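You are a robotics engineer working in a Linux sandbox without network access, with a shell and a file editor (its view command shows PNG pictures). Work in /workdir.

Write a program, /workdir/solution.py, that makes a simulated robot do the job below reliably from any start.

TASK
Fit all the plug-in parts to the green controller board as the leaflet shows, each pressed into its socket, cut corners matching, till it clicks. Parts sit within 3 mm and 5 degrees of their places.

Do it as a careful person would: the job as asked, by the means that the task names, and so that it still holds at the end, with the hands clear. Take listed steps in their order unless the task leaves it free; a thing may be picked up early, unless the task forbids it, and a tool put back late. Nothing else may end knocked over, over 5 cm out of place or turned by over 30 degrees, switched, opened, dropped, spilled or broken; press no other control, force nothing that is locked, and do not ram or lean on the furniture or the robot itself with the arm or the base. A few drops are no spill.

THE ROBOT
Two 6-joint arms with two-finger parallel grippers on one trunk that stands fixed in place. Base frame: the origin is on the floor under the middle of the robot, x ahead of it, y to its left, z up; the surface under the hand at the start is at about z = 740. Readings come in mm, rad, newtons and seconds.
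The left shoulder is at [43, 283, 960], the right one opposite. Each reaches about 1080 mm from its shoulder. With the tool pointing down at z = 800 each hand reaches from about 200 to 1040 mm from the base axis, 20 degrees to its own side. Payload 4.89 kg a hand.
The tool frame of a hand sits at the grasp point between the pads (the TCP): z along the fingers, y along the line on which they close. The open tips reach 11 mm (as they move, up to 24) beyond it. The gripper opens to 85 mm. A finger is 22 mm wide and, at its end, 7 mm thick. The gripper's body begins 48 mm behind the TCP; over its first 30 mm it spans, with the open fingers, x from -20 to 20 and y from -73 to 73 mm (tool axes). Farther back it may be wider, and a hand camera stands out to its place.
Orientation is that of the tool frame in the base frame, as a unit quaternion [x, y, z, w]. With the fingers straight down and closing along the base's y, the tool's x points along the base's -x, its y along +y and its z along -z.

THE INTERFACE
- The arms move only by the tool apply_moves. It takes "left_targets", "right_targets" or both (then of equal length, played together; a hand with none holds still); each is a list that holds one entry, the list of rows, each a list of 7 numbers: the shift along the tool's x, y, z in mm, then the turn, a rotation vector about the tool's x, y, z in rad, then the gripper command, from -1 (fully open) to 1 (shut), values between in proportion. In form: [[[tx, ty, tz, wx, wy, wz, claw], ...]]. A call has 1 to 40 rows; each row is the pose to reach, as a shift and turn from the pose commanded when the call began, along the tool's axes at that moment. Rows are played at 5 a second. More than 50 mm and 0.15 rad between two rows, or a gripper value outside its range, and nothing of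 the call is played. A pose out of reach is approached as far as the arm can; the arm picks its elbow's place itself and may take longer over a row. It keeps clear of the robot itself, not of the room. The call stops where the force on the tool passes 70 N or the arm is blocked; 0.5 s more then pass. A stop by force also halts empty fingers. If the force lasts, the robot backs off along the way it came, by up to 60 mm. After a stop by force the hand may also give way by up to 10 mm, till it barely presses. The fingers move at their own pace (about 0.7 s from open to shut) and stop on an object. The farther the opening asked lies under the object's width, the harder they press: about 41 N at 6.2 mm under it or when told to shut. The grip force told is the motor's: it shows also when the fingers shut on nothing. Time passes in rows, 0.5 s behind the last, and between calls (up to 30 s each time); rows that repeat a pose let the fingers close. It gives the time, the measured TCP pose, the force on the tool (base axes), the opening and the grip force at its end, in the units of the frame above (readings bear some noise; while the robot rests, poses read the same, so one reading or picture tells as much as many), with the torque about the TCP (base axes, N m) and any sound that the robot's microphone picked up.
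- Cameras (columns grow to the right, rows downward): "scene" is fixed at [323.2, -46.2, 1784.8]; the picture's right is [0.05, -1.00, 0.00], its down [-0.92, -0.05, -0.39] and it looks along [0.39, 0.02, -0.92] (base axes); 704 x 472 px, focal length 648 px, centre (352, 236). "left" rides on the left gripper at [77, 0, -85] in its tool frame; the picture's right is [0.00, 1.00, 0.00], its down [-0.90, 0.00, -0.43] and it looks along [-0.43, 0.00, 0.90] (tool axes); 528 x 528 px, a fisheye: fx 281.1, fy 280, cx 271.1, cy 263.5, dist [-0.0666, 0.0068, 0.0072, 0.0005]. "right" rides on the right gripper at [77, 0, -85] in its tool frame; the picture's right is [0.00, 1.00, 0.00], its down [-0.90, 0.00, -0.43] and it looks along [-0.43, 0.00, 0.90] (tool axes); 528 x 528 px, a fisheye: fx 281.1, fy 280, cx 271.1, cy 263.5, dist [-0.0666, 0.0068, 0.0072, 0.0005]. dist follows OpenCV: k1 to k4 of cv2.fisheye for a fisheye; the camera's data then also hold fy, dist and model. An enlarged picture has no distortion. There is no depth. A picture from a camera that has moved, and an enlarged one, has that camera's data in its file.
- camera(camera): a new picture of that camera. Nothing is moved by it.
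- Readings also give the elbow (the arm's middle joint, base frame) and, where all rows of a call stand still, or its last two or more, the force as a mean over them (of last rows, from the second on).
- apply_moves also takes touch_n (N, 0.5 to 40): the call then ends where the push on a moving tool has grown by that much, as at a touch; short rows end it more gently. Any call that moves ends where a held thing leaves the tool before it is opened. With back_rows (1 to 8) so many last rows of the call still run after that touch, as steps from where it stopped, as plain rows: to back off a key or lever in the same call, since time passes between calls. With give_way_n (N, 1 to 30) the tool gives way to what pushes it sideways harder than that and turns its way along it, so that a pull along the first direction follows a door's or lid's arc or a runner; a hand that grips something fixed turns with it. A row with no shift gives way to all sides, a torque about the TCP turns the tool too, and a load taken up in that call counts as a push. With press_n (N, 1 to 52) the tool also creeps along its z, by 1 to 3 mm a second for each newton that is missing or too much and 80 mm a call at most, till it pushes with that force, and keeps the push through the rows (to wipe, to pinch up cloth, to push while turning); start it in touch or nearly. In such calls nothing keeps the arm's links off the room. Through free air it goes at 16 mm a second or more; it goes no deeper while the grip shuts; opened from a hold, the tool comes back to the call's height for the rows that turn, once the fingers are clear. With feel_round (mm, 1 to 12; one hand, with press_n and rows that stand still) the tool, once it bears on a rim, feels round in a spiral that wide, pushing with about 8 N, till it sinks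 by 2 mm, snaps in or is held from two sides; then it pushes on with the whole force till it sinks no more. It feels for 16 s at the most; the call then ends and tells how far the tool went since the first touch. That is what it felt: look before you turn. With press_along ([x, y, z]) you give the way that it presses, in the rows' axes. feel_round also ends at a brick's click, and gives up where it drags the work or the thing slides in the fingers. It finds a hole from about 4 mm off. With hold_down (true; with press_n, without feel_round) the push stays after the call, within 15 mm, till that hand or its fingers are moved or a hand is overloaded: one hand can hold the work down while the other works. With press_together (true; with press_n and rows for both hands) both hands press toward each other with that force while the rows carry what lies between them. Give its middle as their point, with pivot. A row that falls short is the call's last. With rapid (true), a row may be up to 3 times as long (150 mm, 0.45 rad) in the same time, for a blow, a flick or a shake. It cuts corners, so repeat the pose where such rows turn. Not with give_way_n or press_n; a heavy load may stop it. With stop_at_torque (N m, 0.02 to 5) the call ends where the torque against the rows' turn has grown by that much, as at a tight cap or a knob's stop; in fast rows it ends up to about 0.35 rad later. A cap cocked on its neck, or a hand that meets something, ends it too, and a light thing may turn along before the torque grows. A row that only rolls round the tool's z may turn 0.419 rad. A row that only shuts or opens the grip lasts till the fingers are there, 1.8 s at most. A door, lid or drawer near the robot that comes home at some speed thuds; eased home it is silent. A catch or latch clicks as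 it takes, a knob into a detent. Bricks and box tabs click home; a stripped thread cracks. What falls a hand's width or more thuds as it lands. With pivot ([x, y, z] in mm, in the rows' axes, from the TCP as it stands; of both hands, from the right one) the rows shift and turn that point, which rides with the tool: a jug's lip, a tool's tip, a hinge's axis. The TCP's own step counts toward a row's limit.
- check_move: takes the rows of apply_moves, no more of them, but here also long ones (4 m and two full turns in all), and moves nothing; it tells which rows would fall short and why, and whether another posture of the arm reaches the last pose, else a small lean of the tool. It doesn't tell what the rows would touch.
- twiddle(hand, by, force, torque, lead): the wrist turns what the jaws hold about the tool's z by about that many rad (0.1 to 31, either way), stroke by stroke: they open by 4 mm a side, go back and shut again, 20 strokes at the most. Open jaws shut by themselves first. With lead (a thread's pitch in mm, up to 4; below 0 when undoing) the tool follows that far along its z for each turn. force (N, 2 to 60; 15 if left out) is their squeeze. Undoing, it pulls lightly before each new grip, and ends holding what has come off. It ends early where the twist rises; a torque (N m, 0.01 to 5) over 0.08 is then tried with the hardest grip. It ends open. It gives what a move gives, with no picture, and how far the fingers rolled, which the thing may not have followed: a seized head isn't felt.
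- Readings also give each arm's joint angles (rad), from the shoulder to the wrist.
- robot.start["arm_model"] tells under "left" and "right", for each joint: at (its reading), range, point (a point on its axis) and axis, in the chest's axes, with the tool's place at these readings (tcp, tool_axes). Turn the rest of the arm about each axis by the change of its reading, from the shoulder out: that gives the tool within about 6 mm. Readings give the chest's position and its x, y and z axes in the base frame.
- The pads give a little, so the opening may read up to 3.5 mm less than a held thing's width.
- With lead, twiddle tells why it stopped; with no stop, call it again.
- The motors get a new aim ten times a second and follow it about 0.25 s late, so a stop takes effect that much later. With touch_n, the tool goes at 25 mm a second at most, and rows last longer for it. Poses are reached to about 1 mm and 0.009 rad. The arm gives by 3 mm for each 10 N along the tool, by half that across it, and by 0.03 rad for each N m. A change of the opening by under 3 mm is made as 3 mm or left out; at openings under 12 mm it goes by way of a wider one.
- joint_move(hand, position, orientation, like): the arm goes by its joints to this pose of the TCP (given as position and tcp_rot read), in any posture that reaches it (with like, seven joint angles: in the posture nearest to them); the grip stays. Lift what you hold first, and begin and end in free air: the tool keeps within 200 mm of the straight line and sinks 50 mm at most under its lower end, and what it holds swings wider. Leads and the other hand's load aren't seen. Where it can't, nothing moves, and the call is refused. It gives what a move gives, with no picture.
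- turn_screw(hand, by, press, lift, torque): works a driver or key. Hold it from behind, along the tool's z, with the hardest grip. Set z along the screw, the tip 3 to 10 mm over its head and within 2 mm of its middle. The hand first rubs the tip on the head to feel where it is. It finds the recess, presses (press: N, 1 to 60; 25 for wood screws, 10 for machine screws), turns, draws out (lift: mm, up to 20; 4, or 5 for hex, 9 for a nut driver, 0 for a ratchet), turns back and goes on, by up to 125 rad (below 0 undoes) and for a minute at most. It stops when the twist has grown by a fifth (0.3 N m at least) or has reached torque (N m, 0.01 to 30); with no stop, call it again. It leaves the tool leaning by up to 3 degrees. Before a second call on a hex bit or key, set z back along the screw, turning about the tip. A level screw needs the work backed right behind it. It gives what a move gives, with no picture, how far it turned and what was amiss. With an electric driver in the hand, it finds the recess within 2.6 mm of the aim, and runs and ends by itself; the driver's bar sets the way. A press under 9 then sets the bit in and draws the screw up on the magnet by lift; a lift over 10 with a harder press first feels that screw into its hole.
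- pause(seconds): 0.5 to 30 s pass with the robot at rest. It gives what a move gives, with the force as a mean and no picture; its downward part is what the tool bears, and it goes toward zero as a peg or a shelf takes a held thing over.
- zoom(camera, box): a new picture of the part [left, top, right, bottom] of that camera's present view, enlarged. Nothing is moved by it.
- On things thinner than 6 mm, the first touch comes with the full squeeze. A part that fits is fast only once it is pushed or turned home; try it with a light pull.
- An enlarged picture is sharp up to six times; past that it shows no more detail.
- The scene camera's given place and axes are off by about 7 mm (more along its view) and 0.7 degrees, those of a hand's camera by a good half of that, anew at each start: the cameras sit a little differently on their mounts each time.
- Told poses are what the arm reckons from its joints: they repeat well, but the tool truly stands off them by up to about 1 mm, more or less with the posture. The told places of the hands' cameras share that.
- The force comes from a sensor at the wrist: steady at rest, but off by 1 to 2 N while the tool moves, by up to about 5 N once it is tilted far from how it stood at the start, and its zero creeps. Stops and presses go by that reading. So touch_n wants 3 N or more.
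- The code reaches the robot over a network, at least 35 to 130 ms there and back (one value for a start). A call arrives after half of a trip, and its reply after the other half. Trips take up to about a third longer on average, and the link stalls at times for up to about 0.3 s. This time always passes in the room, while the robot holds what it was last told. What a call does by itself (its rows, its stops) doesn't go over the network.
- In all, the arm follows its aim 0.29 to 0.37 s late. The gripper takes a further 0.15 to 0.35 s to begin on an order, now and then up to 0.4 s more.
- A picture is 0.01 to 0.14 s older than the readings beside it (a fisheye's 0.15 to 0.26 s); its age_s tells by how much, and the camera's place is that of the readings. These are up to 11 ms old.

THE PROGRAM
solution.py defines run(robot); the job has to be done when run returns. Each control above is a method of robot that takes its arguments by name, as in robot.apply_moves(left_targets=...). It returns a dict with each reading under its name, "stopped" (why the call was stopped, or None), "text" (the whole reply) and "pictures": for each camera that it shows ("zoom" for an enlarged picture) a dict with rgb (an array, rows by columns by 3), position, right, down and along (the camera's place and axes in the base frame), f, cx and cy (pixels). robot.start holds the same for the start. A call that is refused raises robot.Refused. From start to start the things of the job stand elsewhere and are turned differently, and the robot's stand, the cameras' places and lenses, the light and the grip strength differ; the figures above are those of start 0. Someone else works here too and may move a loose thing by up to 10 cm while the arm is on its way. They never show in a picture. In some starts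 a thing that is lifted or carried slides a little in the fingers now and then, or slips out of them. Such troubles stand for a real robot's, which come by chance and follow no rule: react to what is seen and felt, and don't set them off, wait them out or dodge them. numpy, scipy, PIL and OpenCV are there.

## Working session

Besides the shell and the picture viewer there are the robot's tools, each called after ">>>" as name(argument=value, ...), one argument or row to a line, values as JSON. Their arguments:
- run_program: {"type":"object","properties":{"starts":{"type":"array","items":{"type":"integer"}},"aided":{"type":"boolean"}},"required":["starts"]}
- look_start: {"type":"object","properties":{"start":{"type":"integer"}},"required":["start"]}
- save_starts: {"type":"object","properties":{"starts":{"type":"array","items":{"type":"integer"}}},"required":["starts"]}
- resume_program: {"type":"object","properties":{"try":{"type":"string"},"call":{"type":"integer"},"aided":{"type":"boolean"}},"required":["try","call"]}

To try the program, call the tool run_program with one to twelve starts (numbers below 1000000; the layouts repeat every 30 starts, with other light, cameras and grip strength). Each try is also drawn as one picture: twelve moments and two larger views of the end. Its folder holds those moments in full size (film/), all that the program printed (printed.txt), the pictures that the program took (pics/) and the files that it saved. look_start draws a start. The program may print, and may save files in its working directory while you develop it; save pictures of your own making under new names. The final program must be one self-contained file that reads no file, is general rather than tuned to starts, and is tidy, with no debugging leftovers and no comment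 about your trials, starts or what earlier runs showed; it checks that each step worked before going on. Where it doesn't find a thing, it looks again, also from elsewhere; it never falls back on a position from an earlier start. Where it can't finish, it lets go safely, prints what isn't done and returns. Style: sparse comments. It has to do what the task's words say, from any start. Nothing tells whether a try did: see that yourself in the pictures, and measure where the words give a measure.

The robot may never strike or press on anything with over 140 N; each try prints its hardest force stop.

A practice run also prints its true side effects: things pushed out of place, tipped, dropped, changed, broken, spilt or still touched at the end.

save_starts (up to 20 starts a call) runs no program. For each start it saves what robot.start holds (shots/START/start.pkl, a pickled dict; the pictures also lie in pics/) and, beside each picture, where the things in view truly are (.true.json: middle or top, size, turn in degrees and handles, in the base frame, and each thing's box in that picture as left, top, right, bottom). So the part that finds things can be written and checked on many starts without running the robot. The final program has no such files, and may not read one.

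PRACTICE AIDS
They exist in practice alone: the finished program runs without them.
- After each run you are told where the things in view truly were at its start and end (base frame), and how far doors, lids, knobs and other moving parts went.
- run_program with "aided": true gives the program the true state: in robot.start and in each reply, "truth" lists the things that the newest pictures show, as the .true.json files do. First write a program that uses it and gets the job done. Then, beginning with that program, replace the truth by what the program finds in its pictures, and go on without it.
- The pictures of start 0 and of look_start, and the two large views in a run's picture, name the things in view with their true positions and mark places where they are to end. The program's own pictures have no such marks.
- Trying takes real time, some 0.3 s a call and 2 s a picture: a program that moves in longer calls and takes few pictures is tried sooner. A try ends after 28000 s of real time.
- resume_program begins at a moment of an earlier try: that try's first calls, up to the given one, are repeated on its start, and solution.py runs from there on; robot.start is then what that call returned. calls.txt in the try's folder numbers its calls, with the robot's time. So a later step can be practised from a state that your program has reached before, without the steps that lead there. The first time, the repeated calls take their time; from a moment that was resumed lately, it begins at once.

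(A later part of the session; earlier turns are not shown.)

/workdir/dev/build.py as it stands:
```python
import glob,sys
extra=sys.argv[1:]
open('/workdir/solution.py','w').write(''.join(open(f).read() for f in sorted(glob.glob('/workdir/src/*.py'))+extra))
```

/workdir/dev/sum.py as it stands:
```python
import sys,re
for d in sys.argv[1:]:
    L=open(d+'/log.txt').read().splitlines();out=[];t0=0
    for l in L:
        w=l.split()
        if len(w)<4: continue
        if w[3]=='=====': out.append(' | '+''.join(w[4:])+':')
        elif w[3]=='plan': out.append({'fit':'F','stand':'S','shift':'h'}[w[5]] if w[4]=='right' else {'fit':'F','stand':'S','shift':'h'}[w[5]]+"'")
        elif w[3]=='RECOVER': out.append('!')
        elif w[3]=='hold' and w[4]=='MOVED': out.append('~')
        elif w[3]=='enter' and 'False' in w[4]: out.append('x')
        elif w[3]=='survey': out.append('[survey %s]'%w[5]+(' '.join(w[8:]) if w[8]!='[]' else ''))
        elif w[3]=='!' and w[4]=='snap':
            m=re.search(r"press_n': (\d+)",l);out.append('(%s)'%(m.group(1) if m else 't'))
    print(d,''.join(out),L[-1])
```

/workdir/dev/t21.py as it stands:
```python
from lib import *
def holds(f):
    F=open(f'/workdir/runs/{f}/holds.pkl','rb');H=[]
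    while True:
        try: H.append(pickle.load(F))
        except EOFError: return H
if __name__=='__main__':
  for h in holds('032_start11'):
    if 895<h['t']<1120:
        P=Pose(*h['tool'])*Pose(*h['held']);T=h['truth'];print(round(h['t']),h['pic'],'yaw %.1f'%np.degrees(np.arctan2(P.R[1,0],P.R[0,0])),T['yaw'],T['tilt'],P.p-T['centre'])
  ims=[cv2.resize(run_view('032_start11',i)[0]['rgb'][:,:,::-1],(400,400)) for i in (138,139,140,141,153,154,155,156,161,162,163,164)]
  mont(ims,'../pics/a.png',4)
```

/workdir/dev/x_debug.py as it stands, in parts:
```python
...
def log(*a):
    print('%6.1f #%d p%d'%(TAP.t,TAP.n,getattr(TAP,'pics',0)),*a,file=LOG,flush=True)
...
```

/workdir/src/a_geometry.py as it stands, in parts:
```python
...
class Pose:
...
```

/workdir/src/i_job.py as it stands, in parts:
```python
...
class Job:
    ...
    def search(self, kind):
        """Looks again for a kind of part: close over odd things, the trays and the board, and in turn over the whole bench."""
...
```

>>> run_program(
  starts=[17,18,19,37],
  aided=true,
)

```text
start 17: the program ran to its end; ended at 1742 s after 907 calls; force stops 0; side effects: none; picture: runs/034_start17/film.png
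truly, at the start (base frame, mm): grey timer module middle [839.0, -61.0, 747.0], turned 82.0 degrees; blue relay board middle [645.0, -207.0, 749.0], turned 157.0 degrees; blue relay board middle [808.0, 320.0, 756.0], turned -105.0 degrees; blue relay board middle [823.0, 256.0, 750.0], turned -86.0 degrees; black buzzer board middle [781.0, 396.0, 753.0], turned -168.0 degrees; orange fuse carrier middle [628.0, 238.0, 746.0], turned 4.0 degrees; red fuse carrier middle [851.0, -222.0, 746.0], turned -65.0 degrees; red lamp board middle [914.0, 363.0, 748.0], turned 153.0 degrees; yellow lamp board middle [543.0, -110.0, 748.0], turned -104.0 degrees; green lamp board middle [555.0, 162.0, 748.0], turned 59.0 degrees; green lamp board middle [917.0, -278.0, 748.0], turned 172.0 degrees; red lamp board middle [574.0, -42.0, 748.0], turned -102.0 degrees; yellow lamp board middle [631.0, 383.0, 748.0], turned -179.0 degrees; white coding block middle [818.0, -132.0, 746.0], turned -149.0 degrees; orange terminal block middle [584.0, 7.0, 747.0], turned 25.0 degrees; grey terminal block middle [843.0, -350.0, 747.0], turned -116.0 degrees
truly, at the end (base frame, mm): grey timer module middle [760.0, 98.0, 777.0], turned -90.0 degrees; blue relay board middle [760.0, 40.0, 775.0], turned -90.0 degrees; blue relay board middle [760.0, -38.0, 775.0], turned -90.0 degrees; blue relay board middle [760.0, 1.0, 775.0], turned -90.0 degrees; black buzzer board middle [760.0, -86.0, 774.0], turned -90.0 degrees; orange fuse carrier middle [712.0, 112.0, 773.0], turned -90.0 degrees; red fuse carrier middle [712.0, 74.0, 773.0], turned -90.0 degrees; red lamp board middle [712.0, -72.0, 777.0], turned -90.0 degrees; yellow lamp board middle [712.0, 9.0, 777.0], turned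 -89.0 degrees; green lamp board middle [712.0, -18.0, 777.0], turned -90.0 degrees; green lamp board middle [712.0, -45.0, 777.0], turned -90.0 degrees; red lamp board middle [712.0, 36.0, 777.0], turned -90.0 degrees; yellow lamp board middle [712.0, -99.0, 777.0], turned -90.0 degrees; white coding block middle [664.0, 116.0, 774.0], turned -90.0 degrees; orange terminal block middle [664.0, 44.0, 773.0], turned -90.0 degrees; grey terminal block middle [664.0, 4.0, 773.0], turned -90.0 degrees
All parts are fitted.

start 18: the program ran to its end; ended at 1957 s after 979 calls; force stops 0; side effects: none; picture: runs/034_start18/film.png
truly, at the start (base frame, mm): grey timer module middle [518.0, -185.0, 747.0], turned 76.0 degrees; blue relay board middle [770.0, -435.0, 749.0], turned 149.0 degrees; blue relay board middle [718.0, 285.0, 757.0], turned -134.0 degrees; blue relay board middle [523.0, 324.0, 749.0], turned 63.0 degrees; black buzzer board middle [834.0, 177.0, 752.0], turned 177.0 degrees; orange fuse carrier middle [772.0, 342.0, 746.0], turned 135.0 degrees; red fuse carrier middle [816.0, -353.0, 751.0], turned -119.0 degrees; red lamp board middle [829.0, -20.0, 748.0], turned -176.0 degrees; yellow lamp board middle [549.0, -42.0, 748.0], turned 136.0 degrees; green lamp board middle [905.0, 237.0, 748.0], turned 100.0 degrees; green lamp board middle [816.0, -108.0, 748.0], turned -49.0 degrees; red lamp board middle [557.0, -357.0, 748.0], turned -111.0 degrees; yellow lamp board middle [550.0, 53.0, 748.0], turned -149.0 degrees; white coding block middle [600.0, -415.0, 746.0], turned 111.0 degrees; orange terminal block middle [824.0, 102.0, 747.0], turned -140.0 degrees; grey terminal block middle [758.0, -284.0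, 754.0], turned 80.0 degrees
truly, at the end (base frame, mm): grey timer module middle [760.0, 48.0, 778.0], turned -90.0 degrees; blue relay board middle [760.0, -88.0, 775.0], turned -90.0 degrees; blue relay board middle [760.0, -10.0, 775.0], turned -90.0 degrees; blue relay board middle [760.0, -49.0, 775.0], turned -89.0 degrees; black buzzer board middle [760.0, -136.0, 774.0], turned -90.0 degrees; orange fuse carrier middle [712.0, 62.0, 773.0], turned -91.0 degrees; red fuse carrier middle [712.0, 24.0, 773.0], turned -91.0 degrees; red lamp board middle [712.0, -14.0, 777.0], turned -90.0 degrees; yellow lamp board middle [712.0, -41.0, 777.0], turned -90.0 degrees; green lamp board middle [712.0, -95.0, 777.0], turned -90.0 degrees; green lamp board middle [712.0, -68.0, 777.0], turned -90.0 degrees; red lamp board middle [712.0, -122.0, 777.0], turned -90.0 degrees; yellow lamp board middle [712.0, -149.0, 777.0], turned -90.0 degrees; white coding block middle [664.0, 66.0, 774.0], turned -90.0 degrees; orange terminal block middle [664.0, -6.0, 773.0], turned -90.0 degrees; grey terminal block middle [664.0, -46.0, 773.0], turned -89.0 degrees
RED 1: the red lamp doesn't go in
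All parts are fitted.

start 19: the program ran to its end; ended at 1949 s after 1018 calls; force stops 0; side effects: none; picture: runs/034_start19/film.png
truly, at the start (base frame, mm): grey timer module middle [643.0, -373.0, 747.0], turned 114.0 degrees; blue relay board middle [767.0, -151.0, 749.0], turned 90.0 degrees; blue relay board middle [481.0, 216.0, 749.0], turned -131.0 degrees; blue relay board middle [754.0, 3.0, 749.0], turned -93.0 degrees; black buzzer board middle [501.0, 321.0, 753.0], turned 41.0 degrees; orange fuse carrier middle [723.0, 110.0, 746.0], turned 16.0 degrees; red fuse carrier middle [493.0, -288.0, 746.0], turned -5.0 degrees; red lamp board middle [723.0, 205.0, 749.0], turned -86.0 degrees; yellow lamp board middle [716.0, -399.0, 748.0], turned 69.0 degrees; green lamp board middle [421.0, 158.0, 748.0], turned -41.0 degrees; green lamp board middle [455.0, -174.0, 748.0], turned 27.0 degrees; red lamp board middle [736.0, -65.0, 748.0], turned -162.0 degrees; yellow lamp board middle [799.0, 300.0, 748.0], turned -108.0 degrees; white coding block middle [401.0, -161.0, 746.0], turned 28.0 degrees; orange terminal block middle [465.0, 381.0, 747.0], turned 105.0 degrees; grey terminal block middle [478.0, -114.0, 747.0], turned -78.0 degrees
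truly, at the end (base frame, mm): grey timer module middle [660.0, 98.0, 778.0], turned -89.0 degrees; blue relay board middle [660.0, -38.0, 775.0], turned -90.0 degrees; blue relay board middle [660.0, 40.0, 775.0], turned -90.0 degrees; blue relay board middle [660.0, 1.0, 775.0], turned -90.0 degrees; black buzzer board middle [660.0, -86.0, 774.0], turned -90.0 degrees; orange fuse carrier middle [612.0, 112.0, 773.0], turned -90.0 degrees; red fuse carrier middle [612.0, 74.0, 773.0], turned -90.0 degrees; red lamp board middle [612.0, -72.0, 777.0], turned -90.0 degrees; yellow lamp board middle [612.0, -99.0, 777.0], turned -89.0 degrees; green lamp board middle [612.0, -18.0, 777.0], turned -90.0 degrees; green lamp board middle [612.0, -45.0, 777.0], turned -90.0 degrees; red lamp board middle [612.0, 36.0, 777.0], turned -90.0 degrees; yellow lamp board middle [612.0, 9.0, 777.0], turned -89.0 degrees; white coding block middle [564.0, 116.0, 774.0], turned -91.0 degrees; orange terminal block middle [564.0, 44.0, 773.0], turned -90.0 degrees; grey terminal block middle [564.0, 4.0, 773.0], turned -90.0 degrees
K1: the relay is not as expected
K1: the relay is not where it was seen
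K3: stopped in row 17 (right hand): the held thing left the tool; the commanded pose is now the measured one
All parts are fitted.

start 37: the program ran to its end; ended at 1861 s after 955 calls; force stops 0; side effects: none; picture: runs/034_start37/film.png
truly, at the start (base frame, mm): grey timer module middle [848.0, -206.0, 747.0], turned -177.0 degrees; blue relay board middle [648.0, -394.0, 749.0], turned 115.0 degrees; blue relay board middle [465.0, 45.0, 749.0], turned -34.0 degrees; blue relay board middle [394.0, 162.0, 749.0], turned -113.0 degrees; black buzzer board middle [578.0, 296.0, 760.0], turned 60.0 degrees; orange fuse carrier middle [737.0, 393.0, 746.0], turned -95.0 degrees; red fuse carrier middle [474.0, -191.0, 746.0], turned -15.0 degrees; red lamp board middle [518.0, 371.0, 748.0], turned -24.0 degrees; yellow lamp board middle [750.0, -224.0, 748.0], turned -146.0 degrees; green lamp board middle [708.0, 285.0, 755.0], turned -103.0 degrees; green lamp board middle [614.0, -155.0, 749.0], turned 180.0 degrees; red lamp board middle [548.0, -187.0, 749.0], turned 56.0 degrees; yellow lamp board middle [725.0, 198.0, 750.0], turned 111.0 degrees; white coding block middle [683.0, -240.0, 762.0], turned 114.0 degrees; orange terminal block middle [508.0, 274.0, 747.0], turned 157.0 degrees; grey terminal block middle [786.0, -283.0, 747.0], turned -121.0 degrees
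truly, at the end (base frame, mm): grey timer module middle [660.0, 98.0, 778.0], turned -89.0 degrees; blue relay board middle [660.0, -38.0, 775.0], turned -89.0 degrees; blue relay board middle [660.0, 40.0, 775.0], turned -91.0 degrees; blue relay board middle [660.0, 1.0, 775.0], turned -90.0 degrees; black buzzer board middle [660.0, -86.0, 774.0], turned -91.0 degrees; orange fuse carrier middle [612.0, 112.0, 773.0], turned -91.0 degrees; red fuse carrier middle [612.0, 74.0, 773.0], turned -90.0 degrees; red lamp board middle [612.0, -72.0, 777.0], turned -90.0 degrees; yellow lamp board middle [612.0, -99.0, 777.0], turned -90.0 degrees; green lamp board middle [612.0, -45.0, 777.0], turned -91.0 degrees; green lamp board middle [612.0, -18.0, 777.0], turned -90.0 degrees; red lamp board middle [612.0, 36.0, 777.0], turned -90.0 degrees; yellow lamp board middle [612.0, 9.0, 777.0], turned -90.0 degrees; white coding block middle [564.0, 116.0, 774.0], turned -90.0 degrees; orange terminal block middle [564.0, 44.0, 773.0], turned -90.0 degrees; grey terminal block middle [564.0, 4.0, 773.0], turned -90.0 degrees
12 V IN: the orange terminal is not as expected
12 V IN: the orange terminal is not where it was seen
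All parts are fitted.
```

```bash
cd /workdir; python3 dev/sum.py runs/034_*; awk '/===== RED 1/,/===== RED 2/' runs/034_start18/log.txt | cut -c1-150 | sed -n '8,60p'; cd dev; python3 - <<'E'
from t21 import *
for h in holds('034_start18'):
    if h['kind']=='red lamp':
        P=Pose(*h['tool'])*Pose(*h['held']);T=h['truth'];print(round(h['t']),h['pic'],'yaw %.1f'%np.degrees(np.arctan2(P.R[1,0],P.R[0,0])),T['yaw'],T['tilt'],P.p-T['centre'])
E
```

```text
runs/034_start17 [survey 38] | BZ1:F'(20) | TIMER:h'S'F'(20) | K1:SF(30) | K2:S'F'(30) | K3:S'F'(20) | F2:SF(40) | F1:S'F'(30) | GREEN1:S'F'(12) | GREEN2:hSF(12) | YELLOW1:SF(20) | YELLOW2:S'F'(30) | RED1:S'F'(20) | RED2:h'S'F'(30) | CALLKEYS:SF(30) | 12VIN:SF(30) | CODE:hSF(20) | OUTA:S'F'(30) | OUTB:SF(20) 1741.8 #907 p240 end cpu 74 mem 488
runs/034_start18 [survey 61] | BZ1:h'S'F'(30) | TIMER:SF(20) | K1:S'F'(20) | K2:S'F'(30) | K3:SF(20) | F2:SF(20) | F1:h'S'F'(40) | GREEN1:hSF(20) | GREEN2:h'S'F'(20) | YELLOW1:S'F'(30) | YELLOW2:S'F'(12) | RED1:h'S'F'xx!F'(30) | RED2:SF(30) | CALLKEYS:SF(40) | 12VIN:S'F'(20) | CODE:SF(20) | OUTA:hSF(12) | OUTB:SF(20) 1957.4 #979 p262 end cpu 104 mem 571
runs/034_start19 [survey 52] | BZ1:F'(30) | TIMER:SF(30) | K1:h'S!!h'S'~~F'(12) | K2:S'~S'F'(30) | K3:h~SF!Fxx(20) | F2:hSF(20) | F1:S'F'(30) | GREEN1:S'F'(30) | GREEN2:SF(30) | YELLOW1:S'F'(30) | YELLOW2:hSF(30) | RED1:hS~F(30) | RED2:S'F'(20) | CALLKEYS:SF(30) | 12VIN:S'F'(12) | CODE:SF(20) | OUTA:S'F'(12) | OUTB:SF~(30) 1948.5 #1018 p287 end cpu 173 mem 770
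runs/034_start37 [survey 64] | BZ1:F'(12) | TIMER:hSF(40) | K1:SF(12) | K2:h'SF(12) | K3:SF(30) | F2:SF(20) | F1:S'F'(40) | GREEN1:hSF(30) | GREEN2:S'F'(30) | YELLOW1:h'S'F'(12) | YELLOW2:SF(12) | RED1:SF(20) | RED2:S'F'(30) | CALLKEYS:SF(40) | 12VIN:S'!!h'S'F'(30) | CODE:F(30) | OUTA:h'S'F'(30) | OUTB:hSF(30) 1861.0 #955 p262 end cpu 110 mem 743
1271.2 #635 p172   hold same g0.66 true [0.8 0.  0.4] tilt 93/93 w31.2
1275.1 #637 p173   hold same g0.76 true [ 0.6 -0.1 -0.2] tilt 93/93 w31.2
1280.4 #639 p173   feel True 0.1 [ 0.1 -0.2 -0.6]
1284.6 #641 p173 plan left stand [564.  -16.  748.1] w17.0 f8 gap10 lean38 dn cpu 0.1
1290.1 #644 p174   last e0.82 c0.46 [-0.5  0.3 -0. ] err [0.5 0.3 0.1] tilt 94/94
1295.1 #646 p174   feel False 0.6 [ 1.6 -1.1 -0.6]
1296.7 #648 p175   snap w46 true [-0.2 -0.3  0.2] tilt 94/94
1299.4 #649 p175   took w16.8
1299.4 #650 p176   hold same g0.93 true [-0.  -0.2  0.7] tilt 94/94 w16.8
1303.4 #652 p177   hold same g0.73 true [ 0.6 -0.2  0.4] tilt 1/0 w16.8
1308.6 #654 p177   feel True -0.6 [-4.   3.5 -0.7]
1312.7 #656 p177 plan left fit [564.  -4. 756.] w14.6 f20 gap11 lean0 up cpu 0.0
1317.9 #659 p178   last e0.70 c0.44 [ 0.6  0.  -0. ] err [ 0.6 -1.   0. ] tilt 0/0
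1322.9 #661 p178   feel False -0.0 [-0.2  0.2 -0.8]
1324.9 #663 p179   snap w57 true [-0.6  0.2  0. ] tilt 0/0
1327.7 #664 p179   took w15.2
1331.3 #666 p180   hold same g0.94 true [-0.5 -0.2  0.1] tilt 1/0 w15.2
1331.3 #667 p181   track [-0.3 -0.1  0. ] 0.01 deg share 1.00
1336.2 #669 p181   feel True 0.2 [-0.1 -0.1 -0.5]
1345.0 #670 p181   press 12 [-2.4  1.4 -1.4] [ 1.1 -0.1 -0.1]
1345.0 #670 p181   enter False [-2.5  1.5 -1.2]
1348.0 #673 p182   hold same g0.96 true [-0.1 -0.3  0.5] tilt 1/0 w15.2
1348.0 #674 p183   track [0.2 0.4 0. ] 0.01 deg share 0.99
1353.0 #676 p183   feel True -0.3 [-0.1  0.3 -0.7]
1358.6 #677 p183   press 12 [-2.2  1.4 -1.6] [-0.3  2.5 -1.7]
1358.6 #677 p183   enter False [-2.3  2.2 -1.9]
1360.2 #678 p183 RECOVER the red lamp doesn't go in fit e0.70 c0.44 best e0.71 c0.58
1361.4 #680 p184   hold same g0.78 true [-1.1 -0.4 -0.1] tilt 4/1 w15.2
1363.8 #682 p185   hold same g0.69 true [-1.2  0.6 -0.1] tilt 3/0 w15.2
1368.9 #684 p185   feel True 0.1 [ 0.2  0.1 -0.5]
1378.9 #690 p187 examine red lamp [533.3 -37.  756. ] up [ 0. -0.  1.] e0.63 c0.41 2 moved [ 1.3 -1.   0. ]  err [1.3 0.  0. ] tilt 0/0
1378.9 #690 p187 plan left fit [533.3 -37.  756. ] w14.6 f20 gap11 lean0 up cpu 0.0
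1384.3 #693 p188   last e0.71 c0.42 [-0.5 -0.3 -0. ] err [ 0.7 -0.3  0. ] tilt 0/0
1389.3 #695 p188   feel False 0.1 [ 0.   0.3 -0.9]
1391.0 #697 p189   snap w58 true [-0.3 -0.4  0. ] tilt 0/0
1393.8 #698 p189   took w15.2
1396.0 #700 p190   hold same g0.94 true [-0.2 -0.1  0.3] tilt 0/0 w15.2
1396.0 #701 p191   track [-0.4  0.7  0. ] -0.03 deg share 0.85
1401.2 #703 p191   feel True -0.7 [-0.7  0.  -0.7]
1410.5 #704 p191   press 12 [-1.4  0.7 -3.8] [ 0.5 -0.4  0.8]
1414.5 #706 p191    ! snap None {'press_n': 30}
1418.6 #709 p191   press 20 [ 0.  -0.4 -1.7] [ 2.8 -1.6  2.8]
1418.6 #709 p191   enter True [-1.8 -0.  -6.2]
1424.3 #713 p192   seated True e0.70 c0.31 [-0.3 -0.1 -0. ] err [ 0.6  0.4 -0. ] tilt 0/0
1424.3 #713 p192 ===== RED 2
1271 172 yaw -176.5 -176.0 93 [0.81 0.07 0.46]
1275 173 yaw 180.0 180.0 93 [ 0.55  0.12 -0.24]
1299 176 yaw 179.7 -179.0 94 [0.17 0.47 0.57]
1303 177 yaw -180.0 180.0 1 [ 0.21 -0.66 -0.28]
1331 180 yaw -90.5 -91.0 1 [0.2  0.46 0.11]
1348 182 yaw -90.1 -90.0 1 [0.3  0.13 0.51]
1361 184 yaw -90.7 -90.0 4 [ 0.4   1.06 -0.09]
1364 185 yaw -90.2 -90.0 3 [-0.57  1.23 -0.09]
1396 190 yaw -90.0 -90.0 0 [-0.07 -0.17  0.33]
1452 197 yaw -111.3 -111.0 93 [ 0.11 -0.27 -0.01]
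1456 198 yaw -119.6 -120.0 1 [0.29 0.2  0.74]
1487 201 yaw -90.3 -90.0 1 [ 0.3  -0.48  0.5 ]
```

```bash
cd /workdir; awk '/===== K3/,/===== F2/' runs/034_start19/log.txt | cut -c1-150 | sed -n '/RECOVER/,$p'; python3 - <<'E'
import glob,re,numpy as np,collections
np.set_printoptions(precision=1,suppress=True,linewidth=200)
raw=[];res=[]
for f in sorted(glob.glob('runs/03[34]_*')):
    D=collections.defaultdict(list)
    for l in open(f+'/log.txt'):
        m=re.search(r'plan (\w+) fit .* (up|dn) cpu',l)
        if m: key=m.groups()
        m=re.search(r'enter True \[([^\]]*)\]',l)
        if m:
            v=np.array(m.group(1).split(),float)[:2];raw.append(v);res.append(v-np.sum(D[key],0)/(len(D[key])+1));D[key].append(v)
    print(f[-7:],{k[0][0]+k[1]:(len(v),np.mean(v,0)) for k,v in D.items()})
for a in raw,res: print(np.percentile(np.abs(a).max(1),[50,75,90,97,100]))
E
```

```text
 711.0 #363 p115 RECOVER stopped in row 17 (right hand): the held thing left the tool; the commanded pose is now the measured one fit e0.68 c0.34 best
 717.4 #370 p118 search cpu 25 lack []
 746.0 #374 p120 examine relay [590.  -38.5 775.6] up [ 0. -0.  1.] e0.63 c0.41 2 moved [ 1.3 -0.6  0. ]  err [ 1.  -0.5  1.6] tilt 0/0
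 746.0 #374 p120 plan right fit [590.  -38.5 775.6] w15.4 f20 gap11 lean0 up cpu 0.0
 752.1 #377 p121   last e0.71 c0.42 [-1.7  0.9 -0.1] err [-0.7  0.3  1.6] tilt 0/0
 756.3 #379 p121   feel False -0.7 [-0.1  0.4  0.6]
 758.0 #381 p122   snap w79 true [-0.8  0.3  1.6] tilt 0/0
 759.6 #382 p122   took w15.6
 763.9 #384 p123   hold same g0.82 true [ 0.1 -0.3  2. ] tilt 0/0 w15.6
 763.9 #385 p124   track [0.1 0.1 0. ] -0.02 deg share 0.68
 768.0 #387 p124   feel True 1.8 [0.  0.1 1. ]
 774.8 #388 p124   press 12 [-1.1 -3.6  0.2] [-0.4  1.9  0.7]
 774.8 #388 p124   enter False [-1.6 -3.5  2. ]
 777.4 #391 p125   hold same g0.82 true [-0.5 -0.2  2.1] tilt 1/0 w15.6
 777.4 #392 p126   track [-0.1  0.   0. ] -0.01 deg share 0.68
 781.7 #394 p126   feel True 1.7 [-0.5  0.5  1.4]
 789.8 #395 p126   press 12 [-1.2 -3.2  0.3] [0.1 1.  1.2]
 789.8 #395 p126   enter False [-1.5 -3.3  2. ]
 798.1 #399 p127   hold same g0.87 true [0.  0.5 1.4] tilt 1/0 w15.6
 798.1 #400 p128   track [ 0.1 -0.2  0. ] -0.02 deg share 1.00
 802.5 #402 p128   feel True -0.1 [-0.5  0.7  0.7]
 808.5 #403 p128   press 12 [-0.4 -0.7 -3.3] [0.4 1.8 1. ]
 810.4 #404 p128    ! snap None {'press_n': 20}
 814.1 #407 p128   press 20 [ 0.4  0.2 -1.5] [3.  3.  2.3]
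 814.1 #407 p128   enter True [-0.4 -0.3 -4.9]
 819.1 #410 p129   seated True e0.71 c0.41 [-0.   0.1 -0.1] err [-0.1  0.4  0.4] tilt 0/0
 819.1 #410 p129 ===== F2
start10 {'rdn': (2, array([ 0.2, -0.1])), 'rup': (8, array([ 0.1, -0.3])), 'lup': (8, array([-0.8,  1. ]))}
start14 {'ldn': (2, array([-1.1,  0.7])), 'rup': (9, array([0.1, 0.8])), 'lup': (7, array([-1.5, -1.1]))}
start15 {'rup': (11, array([0.7, 0.5])), 'rdn': (1, array([0.9, 1.4])), 'lup': (6, array([-1.2,  1.9]))}
start16 {'lup': (9, array([-0.9,  1.4])), 'rup': (8, array([0.8, 0.6])), 'ldn': (1, array([-0.8,  0.5]))}
start17 {'lup': (10, array([0.4, 0.9])), 'rup': (8, array([-0. , -0.5]))}
start18 {'lup': (9, array([-1.3,  1.1])), 'rup': (9, array([0. , 0.3]))}
start19 {'lup': (8, array([0.1, 1.6])), 'rup': (8, array([-0.4, -0.2])), 'ldn': (1, array([-0.3,  0.2])), 'rdn': (1, array([-0.4, -0.3]))}
start37 {'ldn': (2, array([-0.2,  1.1])), 'rup': (11, array([ 0.2, -0.7])), 'lup': (5, array([-0.3,  1.1]))}
[1.  1.4 2.1 2.5 3.2]
[0.7 1.2 1.5 2.1 2.3]
```

```bash
cd /workdir; python3 dev/build.py; md5sum solution.py; grep -nE "truth|open\(|pickle|import|print\(" solution.py; sed -n '/def peaks/,/^PARK/p' solution.py; cp solution.py dev/candidate1.py
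```

```text
a09d08154c13dfc33a12f34028cff46c  solution.py
6:from copy import copy
7:from functools import cache
8:from itertools import islice, product
10:import cv2
11:import numpy as np
12:from numpy.lib.stride_tricks import sliding_window_view
13:from scipy import ndimage, sparse
14:from scipy.spatial import ConvexHull
15:from scipy.spatial.transform import Rotation
1799:            print(f'{socket[0]}: it sits and was pressed with all the force, but no click was heard')
1847:            print('while recovering:', mishap)
1869:                print(f'{socket[0]}: {mishap}')
1881:                print('while surveying:', mishap)
1897:        print('Giving up:', mishap)
1899:    print('Not done: ' + ', '.join(missing) if missing else 'All parts are fitted.')
    def peaks(self, grid, share, floor):
        """Where a share stands out, off the furniture and off fixtures higher than floor; the plainest first."""
        share = share * ((widen(self.tall, 4) == 0) & (widen(self.low, 7) <= floor))[::3, ::3]
        share[:self.front // 3] = 0
        share = cv2.GaussianBlur(share, (0, 0), 1.6) - 0.7 * cv2.blur(share, (25, 25))
        peaks = (share > 0.2) & (share == widen(share, 5))
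        return list(grid[peaks][np.argsort(-share[peaks])])

    def places_with(self, colour, views, grid, shown):
        total = sum(view.sample(grid, likeness(chroma(view.log) - [*view.camera.cast, 0], colour)) * mask
                    for view, mask in zip(views, shown))
        share = total / np.maximum(shown.sum(0, 'f'), 1)
        return self.peaks(grid, share, {'grey': 0, 'black': 0, 'green': POCKET}.get(colour, WALL))

    def other_places(self, views, grid, shown):
        """Where colour alone may not give a part away: wherever the table is covered, and all over the trays and the board."""
        covered = cv2.blur(1 - bare_table(views, self.table + 8).astype('f'), (11, 11))[::3, ::3] * shown.any(0)
        covered[:self.front // 3 + 6] = 0
        spots = [place for place in self.peaks(grid, covered, 0) if self.vacant(place, 14)]
        return spots[:40] + list(grid[::7, ::7][widen(self.low, 12)[::21, ::21] > 0])

    def unexplained(self):
        """Where the map has something of a part's size that is no known part, the nearest to the board first."""
        blobs = cv2.morphologyEx(self.taken, cv2.MORPH_OPEN, np.ones((11, 11), np.uint8))
        places = cv2.connectedComponentsWithStats(blobs)[3][1:, ::-1] + CORNER
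        distance = np.linalg.norm(places - self.board.p[:2], axis=1)
        return [places[k] for k in np.argsort(distance) if distance[k] < 520]

    def vacant(self, point, room=12):
        return all(np.linalg.norm((point - part.pose.p)[:2]) > room for part in self.parts)

    def identify(self, kinds, centre, views):
        """The best fit of any of the kinds near a place, or None."""
        for _ in range(2):
            sightings = sightings_of(views, centre)
            if not sightings:
                return None
            fit = max((best_fit(kind, sightings, self.floors(centre), False) for kind in kinds), key=lambda f: f.score)
            if np.abs(fit.pose.p - centre)[:2].max() < 10 or fit.quality < 0.3:
                break
            centre = fit.pose.p
        return None if is_lead_plug(fit, sightings, self.table) else fit

    def lacking(self, kind):
        return sum(name == kind.name for _, name, _, _ in PLAN) - sum(part.kind is kind for part in self.parts)

    def on_board(self, place):
        return self.low[cells(place)] > POCKET

    def buried(self, fit):
        points = fit.pose(fit.kind.skin)
        return np.mean(points[:, 2] < self.table + self.low[cells(points)] - 4) > 0.2

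    def adopt(self, fits, least):
        for fit in sorted(filter(None, fits), key=lambda f: -f.quality):
            doubted = any(kind is fit.kind and np.linalg.norm(place - fit.pose.p) < 10 for kind, place in self.false_finds)
            if fit.quality > least + 0.3 * doubted and self.lacking(fit.kind) and self.vacant(fit.pose.p) and not self.buried(fit):
                self.parts.append(Part(fit.kind, fit.pose))
                cv2.circle(self.taken, tuple(map(int, cells(fit.pose.p)[::-1])), int(fit.kind.radius) + 8, 0, -1)

    def find_parts(self, views, anywhere):
        """Adds the parts that the views show and the map lacks."""
        grid = ground_grid(self.table + 11 + self.low[::3, ::3], 3)
        shown = np.array([view.shows(grid) for view in views])
        fits = []
        for colours in ('blue',), ('red',), ('orange',), ('yellow',), ('green',), ('grey', 'white'), ('black',):
            kinds = [kind for kind in KINDS.values() if kind.colour in colours]
            if any(map(self.lacking, kinds)):
                for place in self.places_with(colours[0], views, grid, shown)[:24]:
                    if self.vacant(place, 14) and (anywhere or not self.on_board(place)):
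                        fits.append(self.identify(kinds, place, views))
                self.adopt(fits, 0.8)
        kinds, rough = list(filter(self.lacking, KINDS.values())), []
        for place in self.other_places(views, grid, shown) if kinds else ():
            if self.vacant(place, 8) and (anywhere or not self.on_board(place)):
                sightings = sightings_of(views, place, 2)
                rough += [(*guesses(kind, sightings, self.floors(place)[::2], True, 1)[0], kind) for kind in kinds if sightings]
        rough.sort(key=lambda r: -r[0])
        for kind in kinds:
            places = [pose.p for _, pose, which in rough if which is kind and self.vacant(pose.p)]
            fits += islice(filter(None, (self.identify([kind], place, views) for place in places[:20])), 6)
        self.adopt(fits, 0.5)


PARK = {'left': Pose(DOWN, (330, 470, 1090)), 'right': Pose(DOWN, (300, -330, 1090))}
```

>>> run_program(
  starts=[20,21,22,23],
)

```text
start 20: the program ran to its end; ended at 1830 s after 985 calls; force stops 0; side effects: none; picture: runs/035_start20/film.png
truly, at the start (base frame, mm): grey timer module middle [688.0, -210.0, 747.0], turned 169.0 degrees; blue relay board middle [690.0, -123.0, 749.0], turned 144.0 degrees; blue relay board middle [513.0, 376.0, 749.0], turned 75.0 degrees; blue relay board middle [737.0, 271.0, 749.0], turned -59.0 degrees; black buzzer board middle [390.0, 262.0, 753.0], turned 15.0 degrees; orange fuse carrier middle [670.0, 373.0, 746.0], turned 62.0 degrees; red fuse carrier middle [421.0, -360.0, 746.0], turned -114.0 degrees; red lamp board middle [437.0, 47.0, 748.0], turned -80.0 degrees; yellow lamp board middle [618.0, -203.0, 748.0], turned -177.0 degrees; green lamp board middle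 [331.0, 173.0, 748.0], turned 15.0 degrees; green lamp board middle [721.0, -369.0, 748.0], turned -59.0 degrees; red lamp board middle [694.0, -417.0, 748.0], turned -157.0 degrees; yellow lamp board middle [706.0, 189.0, 748.0], turned 28.0 degrees; white coding block middle [410.0, -174.0, 746.0], turned -161.0 degrees; orange terminal block middle [454.0, 219.0, 747.0], turned 167.0 degrees; grey terminal block middle [410.0, -224.0, 747.0], turned 56.0 degrees
truly, at the end (base frame, mm): grey timer module middle [610.0, 48.0, 778.0], turned -90.0 degrees; blue relay board middle [610.0, -10.0, 775.0], turned -90.0 degrees; blue relay board middle [610.0, -49.0, 775.0], turned -90.0 degrees; blue relay board middle [610.0, -88.0, 775.0], turned -90.0 degrees; black buzzer board middle [610.0, -136.0, 774.0], turned -90.0 degrees; orange fuse carrier middle [562.0, 62.0, 773.0], turned -90.0 degrees; red fuse carrier middle [562.0, 24.0, 773.0], turned -90.0 degrees; red lamp board middle [562.0, -14.0, 777.0], turned -90.0 degrees; yellow lamp board middle [562.0, -41.0, 777.0], turned -90.0 degrees; green lamp board middle [562.0, -68.0, 777.0], turned -90.0 degrees; green lamp board middle [562.0, -95.0, 777.0], turned -90.0 degrees; red lamp board middle [562.0, -122.0, 777.0], turned -90.0 degrees; yellow lamp board middle [562.0, -149.0, 777.0], turned -90.0 degrees; white coding block middle [514.0, 66.0, 774.0], turned -90.0 degrees; orange terminal block middle [514.0, -6.0, 773.0], turned -90.0 degrees; grey terminal block middle [514.0, -46.0, 773.0], turned -90.0 degrees
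K1: the relay is not as expected
K1: the relay is not where it was seen
All parts are fitted.

start 21: the program ran to its end; ended at 1902 s after 1022 calls; force stops 0; side effects: none; picture: runs/035_start21/film.png
truly, at the start (base frame, mm): grey timer module middle [527.0, -255.0, 764.0], turned -150.0 degrees; blue relay board middle [439.0, -424.0, 749.0], turned 48.0 degrees; blue relay board middle [395.0, -69.0, 749.0], turned -17.0 degrees; blue relay board middle [518.0, 130.0, 754.0], turned -15.0 degrees; black buzzer board middle [613.0, 288.0, 760.0], turned 145.0 degrees; orange fuse carrier middle [540.0, 293.0, 753.0], turned -90.0 degrees; red fuse carrier middle [728.0, 13.0, 746.0], turned -71.0 degrees; red lamp board middle [424.0, 238.0, 748.0], turned -124.0 degrees; yellow lamp board middle [624.0, -424.0, 748.0], turned -77.0 degrees; green lamp board middle [443.0, 179.0, 748.0], turned 60.0 degrees; green lamp board middle [703.0, -364.0, 748.0], turned 14.0 degrees; red lamp board middle [642.0, -348.0, 755.0], turned -128.0 degrees; yellow lamp board middle [753.0, 292.0, 748.0], turned -88.0 degrees; white coding block middle [695.0, -414.0, 746.0], turned 120.0 degrees; orange terminal block middle [391.0, 122.0, 747.0], turned -170.0 degrees; grey terminal block middle [423.0, -369.0, 747.0], turned 88.0 degrees
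truly, at the end (base frame, mm): grey timer module middle [609.0, 48.0, 778.0], turned -90.0 degrees; blue relay board middle [610.0, -88.0, 775.0], turned -90.0 degrees; blue relay board middle [610.0, -10.0, 775.0], turned -90.0 degrees; blue relay board middle [610.0, -49.0, 775.0], turned -91.0 degrees; black buzzer board middle [610.0, -136.0, 774.0], turned -89.0 degrees; orange fuse carrier middle [562.0, 62.0, 773.0], turned -90.0 degrees; red fuse carrier middle [562.0, 24.0, 773.0], turned -90.0 degrees; red lamp board middle [562.0, -14.0, 777.0], turned -91.0 degrees; yellow lamp board middle [562.0, -41.0, 777.0], turned -90.0 degrees; green lamp board middle [562.0, -68.0, 777.0], turned -90.0 degrees; green lamp board middle [562.0, -95.0, 777.0], turned -90.0 degrees; red lamp board middle [562.0, -122.0, 777.0], turned -89.0 degrees; yellow lamp board middle [562.0, -149.0, 777.0], turned -90.0 degrees; white coding block middle [514.0, 66.0, 774.0], turned -90.0 degrees; orange terminal block middle [514.0, -6.0, 773.0], turned -90.0 degrees; grey terminal block middle [514.0, -46.0, 773.0], turned -90.0 degrees
BZ1: the buzzer is not where it was seen
RED 1: row 1 steps farther than a row can; nothing moved
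RED 1: row 1 steps farther than a row can; nothing moved
All parts are fitted.

start 22: the program ran to its end; ended at 1942 s after 989 calls; force stops 0; side effects: none; picture: runs/035_start22/film.png
truly, at the start (base frame, mm): grey timer module middle [688.0, -42.0, 747.0], turned 89.0 degrees; blue relay board middle [716.0, -362.0, 749.0], turned -61.0 degrees; blue relay board middle [389.0, 105.0, 749.0], turned 18.0 degrees; blue relay board middle [708.0, 132.0, 749.0], turned 103.0 degrees; black buzzer board middle [390.0, 34.0, 753.0], turned -105.0 degrees; orange fuse carrier middle [701.0, 335.0, 746.0], turned 13.0 degrees; red fuse carrier middle [541.0, -444.0, 746.0], turned -108.0 degrees; red lamp board middle [560.0, 121.0, 749.0], turned 175.0 degrees; yellow lamp board middle [421.0, -173.0, 748.0], turned -70.0 degrees; green lamp board middle [449.0, 306.0, 748.0], turned -92.0 degrees; green lamp board middle [651.0, -235.0, 755.0], turned -175.0 degrees; red lamp board middle [709.0, -237.0, 748.0], turned 144.0 degrees; yellow lamp board middle [698.0, 42.0, 748.0], turned -131.0 degrees; white coding block middle [465.0, -278.0, 746.0], turned 115.0 degrees; orange terminal block middle [464.0, 141.0, 747.0], turned 67.0 degrees; grey terminal block middle [699.0, -311.0, 747.0], turned -178.0 degrees
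truly, at the end (base frame, mm): grey timer module middle [610.0, 48.0, 778.0], turned -90.0 degrees; blue relay board middle [610.0, -88.0, 775.0], turned -90.0 degrees; blue relay board middle [610.0, -10.0, 775.0], turned -90.0 degrees; blue relay board middle [610.0, -49.0, 775.0], turned -90.0 degrees; black buzzer board middle [610.0, -136.0, 774.0], turned -90.0 degrees; orange fuse carrier middle [562.0, 62.0, 773.0], turned -90.0 degrees; red fuse carrier middle [562.0, 24.0, 773.0], turned -90.0 degrees; red lamp board middle [562.0, -14.0, 777.0], turned -89.0 degrees; yellow lamp board middle [562.0, -41.0, 777.0], turned -90.0 degrees; green lamp board middle [562.0, -95.0, 777.0], turned -90.0 degrees; green lamp board middle [562.0, -68.0, 777.0], turned -90.0 degrees; red lamp board middle [562.0, -122.0, 777.0], turned -90.0 degrees; yellow lamp board middle [562.0, -149.0, 777.0], turned -90.0 degrees; white coding block middle [514.0, 66.0, 774.0], turned -90.0 degrees; orange terminal block middle [514.0, -6.0, 773.0], turned -90.0 degrees; grey terminal block middle [514.0, -46.0, 773.0], turned -90.0 degrees
GREEN 2: the arm fell short
GREEN 2: the arm fell short
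All parts are fitted.

start 23: the program ran to its end; ended at 1674 s after 872 calls; force stops 0; side effects: none; picture: runs/035_start23/film.png
truly, at the start (base frame, mm): grey timer module middle [780.0, -341.0, 747.0], turned -168.0 degrees; blue relay board middle [479.0, 32.0, 749.0], turned -58.0 degrees; blue relay board middle [451.0, -27.0, 749.0], turned 15.0 degrees; blue relay board middle [430.0, 113.0, 749.0], turned 45.0 degrees; black buzzer board middle [609.0, 289.0, 760.0], turned -99.0 degrees; orange fuse carrier middle [622.0, 344.0, 753.0], turned -100.0 degrees; red fuse carrier middle [453.0, -230.0, 746.0], turned -2.0 degrees; red lamp board middle [778.0, 294.0, 748.0], turned 125.0 degrees; yellow lamp board middle [700.0, -371.0, 748.0], turned 167.0 degrees; green lamp board middle [616.0, 169.0, 748.0], turned -159.0 degrees; green lamp board middle [623.0, -371.0, 748.0], turned 111.0 degrees; red lamp board middle [757.0, -260.0, 748.0], turned -126.0 degrees; yellow lamp board middle [660.0, 392.0, 748.0], turned -112.0 degrees; white coding block middle [723.0, -47.0, 746.0], turned 108.0 degrees; orange terminal block middle [422.0, 212.0, 747.0], turned 109.0 degrees; grey terminal block middle [548.0, -362.0, 747.0], turned -41.0 degrees
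truly, at the end (base frame, mm): grey timer module middle [660.0, 98.0, 778.0], turned -90.0 degrees; blue relay board middle [660.0, 40.0, 775.0], turned -90.0 degrees; blue relay board middle [659.0, 1.0, 775.0], turned -90.0 degrees; blue relay board middle [659.0, -38.0, 775.0], turned -91.0 degrees; black buzzer board middle [659.0, -86.0, 774.0], turned -91.0 degrees; orange fuse carrier middle [612.0, 112.0, 773.0], turned -90.0 degrees; red fuse carrier middle [612.0, 74.0, 773.0], turned -90.0 degrees; red lamp board middle [611.0, -72.0, 777.0], turned -90.0 degrees; yellow lamp board middle [611.0, -99.0, 777.0], turned -90.0 degrees; green lamp board middle [611.0, -18.0, 777.0], turned -89.0 degrees; green lamp board middle [611.0, -45.0, 777.0], turned -90.0 degrees; red lamp board middle [612.0, 36.0, 777.0], turned -90.0 degrees; yellow lamp board middle [611.0, 9.0, 777.0], turned -90.0 degrees; white coding block middle [564.0, 116.0, 774.0], turned -90.0 degrees; orange terminal block middle [564.0, 44.0, 773.0], turned -90.0 degrees; grey terminal block middle [563.0, 4.0, 773.0], turned -90.0 degrees
All parts are fitted.
```

```bash
cd /workdir; ls runs/035_start21/film; cat dev/lastlook.py; sed -n '1,3p' runs/035_start21/calls.txt; grep -nvE "^[0-9]+ [0-9.]+ s (zoom|apply_moves)$" runs/035_start21/calls.txt | cut -c1-200 | head -20; echo; grep -nvE "^[0-9]+ [0-9.]+ s (zoom|apply_moves)$" runs/035_start22/calls.txt | cut -c1-200 | head
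```

```text
00_0s.png
01_33s.png
02_87s.png
03_202s.png
04_306s.png
05_425s.png
06_662s.png
07_915s.png
08_1129s.png
09_1324s.png
10_1632s.png
11_1902s.png
import sys,re,numpy as np,glob,json
np.set_printoptions(precision=1,suppress=True)
for d in sys.argv[1:]:
    R={}
    F=sorted(glob.glob(f'{d}/pics/*zoom.json'),key=lambda f:int(f.split('/')[-1].split('_')[0]))
    L=open(d+'/log.txt').read().splitlines()
    for i,l in enumerate(L):
        w=l.split()
        if len(w)>4 and w[3]=='calib': print('   ',l[l.index('calib'):])
        if len(w)>4 and w[3]=='plan': mode,side=w[5],w[4]
        if len(w)>4 and w[3]=='last' and 'err' in l and mode=='fit':
            a,b=[np.array(x.split(),float) for x in re.findall(r'\[([^\]]*)\]',l)[:2]]
            j=json.load(open(F[int(w[2][1:])-1]));r=np.array(j['right'])*[1,1,0];r/=np.linalg.norm(r);f=np.cross([0,0,1],r)
            R.setdefault(side,[]).append((a@r,a@f,b@r,b@f))
    for m,v in R.items(): print(d,m,len(v),'corr(right,fwd), err(right,fwd) mean',np.mean(v,0),'sd',np.std(v,0))
1 2.8 s apply_moves
2 5.5 s apply_moves
3 6.7 s apply_moves
```

```bash
cd /workdir; md5sum solution.py; ls runs | tail -20; ls runs/035_*; wc -l src/*.py
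```

```text
a09d08154c13dfc33a12f34028cff46c  solution.py
031_start30
031_start31
031_start32
031_start9
032_start10
032_start11
032_start12
032_start13
033_start10
033_start14
033_start15
033_start16
034_start17
034_start18
034_start19
034_start37
035_start20
035_start21
035_start22
035_start23
runs/035_start20:
calls.txt
film
film.png
pics
printed.txt
solution.py

runs/035_start21:
calls.txt
film
film.png
pics
printed.txt
solution.py

runs/035_start22:
calls.txt
film
film.png
pics
printed.txt
solution.py

runs/035_start23:
calls.txt
film
film.png
pics
printed.txt
solution.py
  167 src/a_geometry.py
   87 src/b_models.py
  104 src/c_view.py
  262 src/d_pose.py
  170 src/e_arm.py
   81 src/f_board.py
  214 src/g_scene.py
  292 src/h_plan.py
  522 src/i_job.py
 1899 total
```

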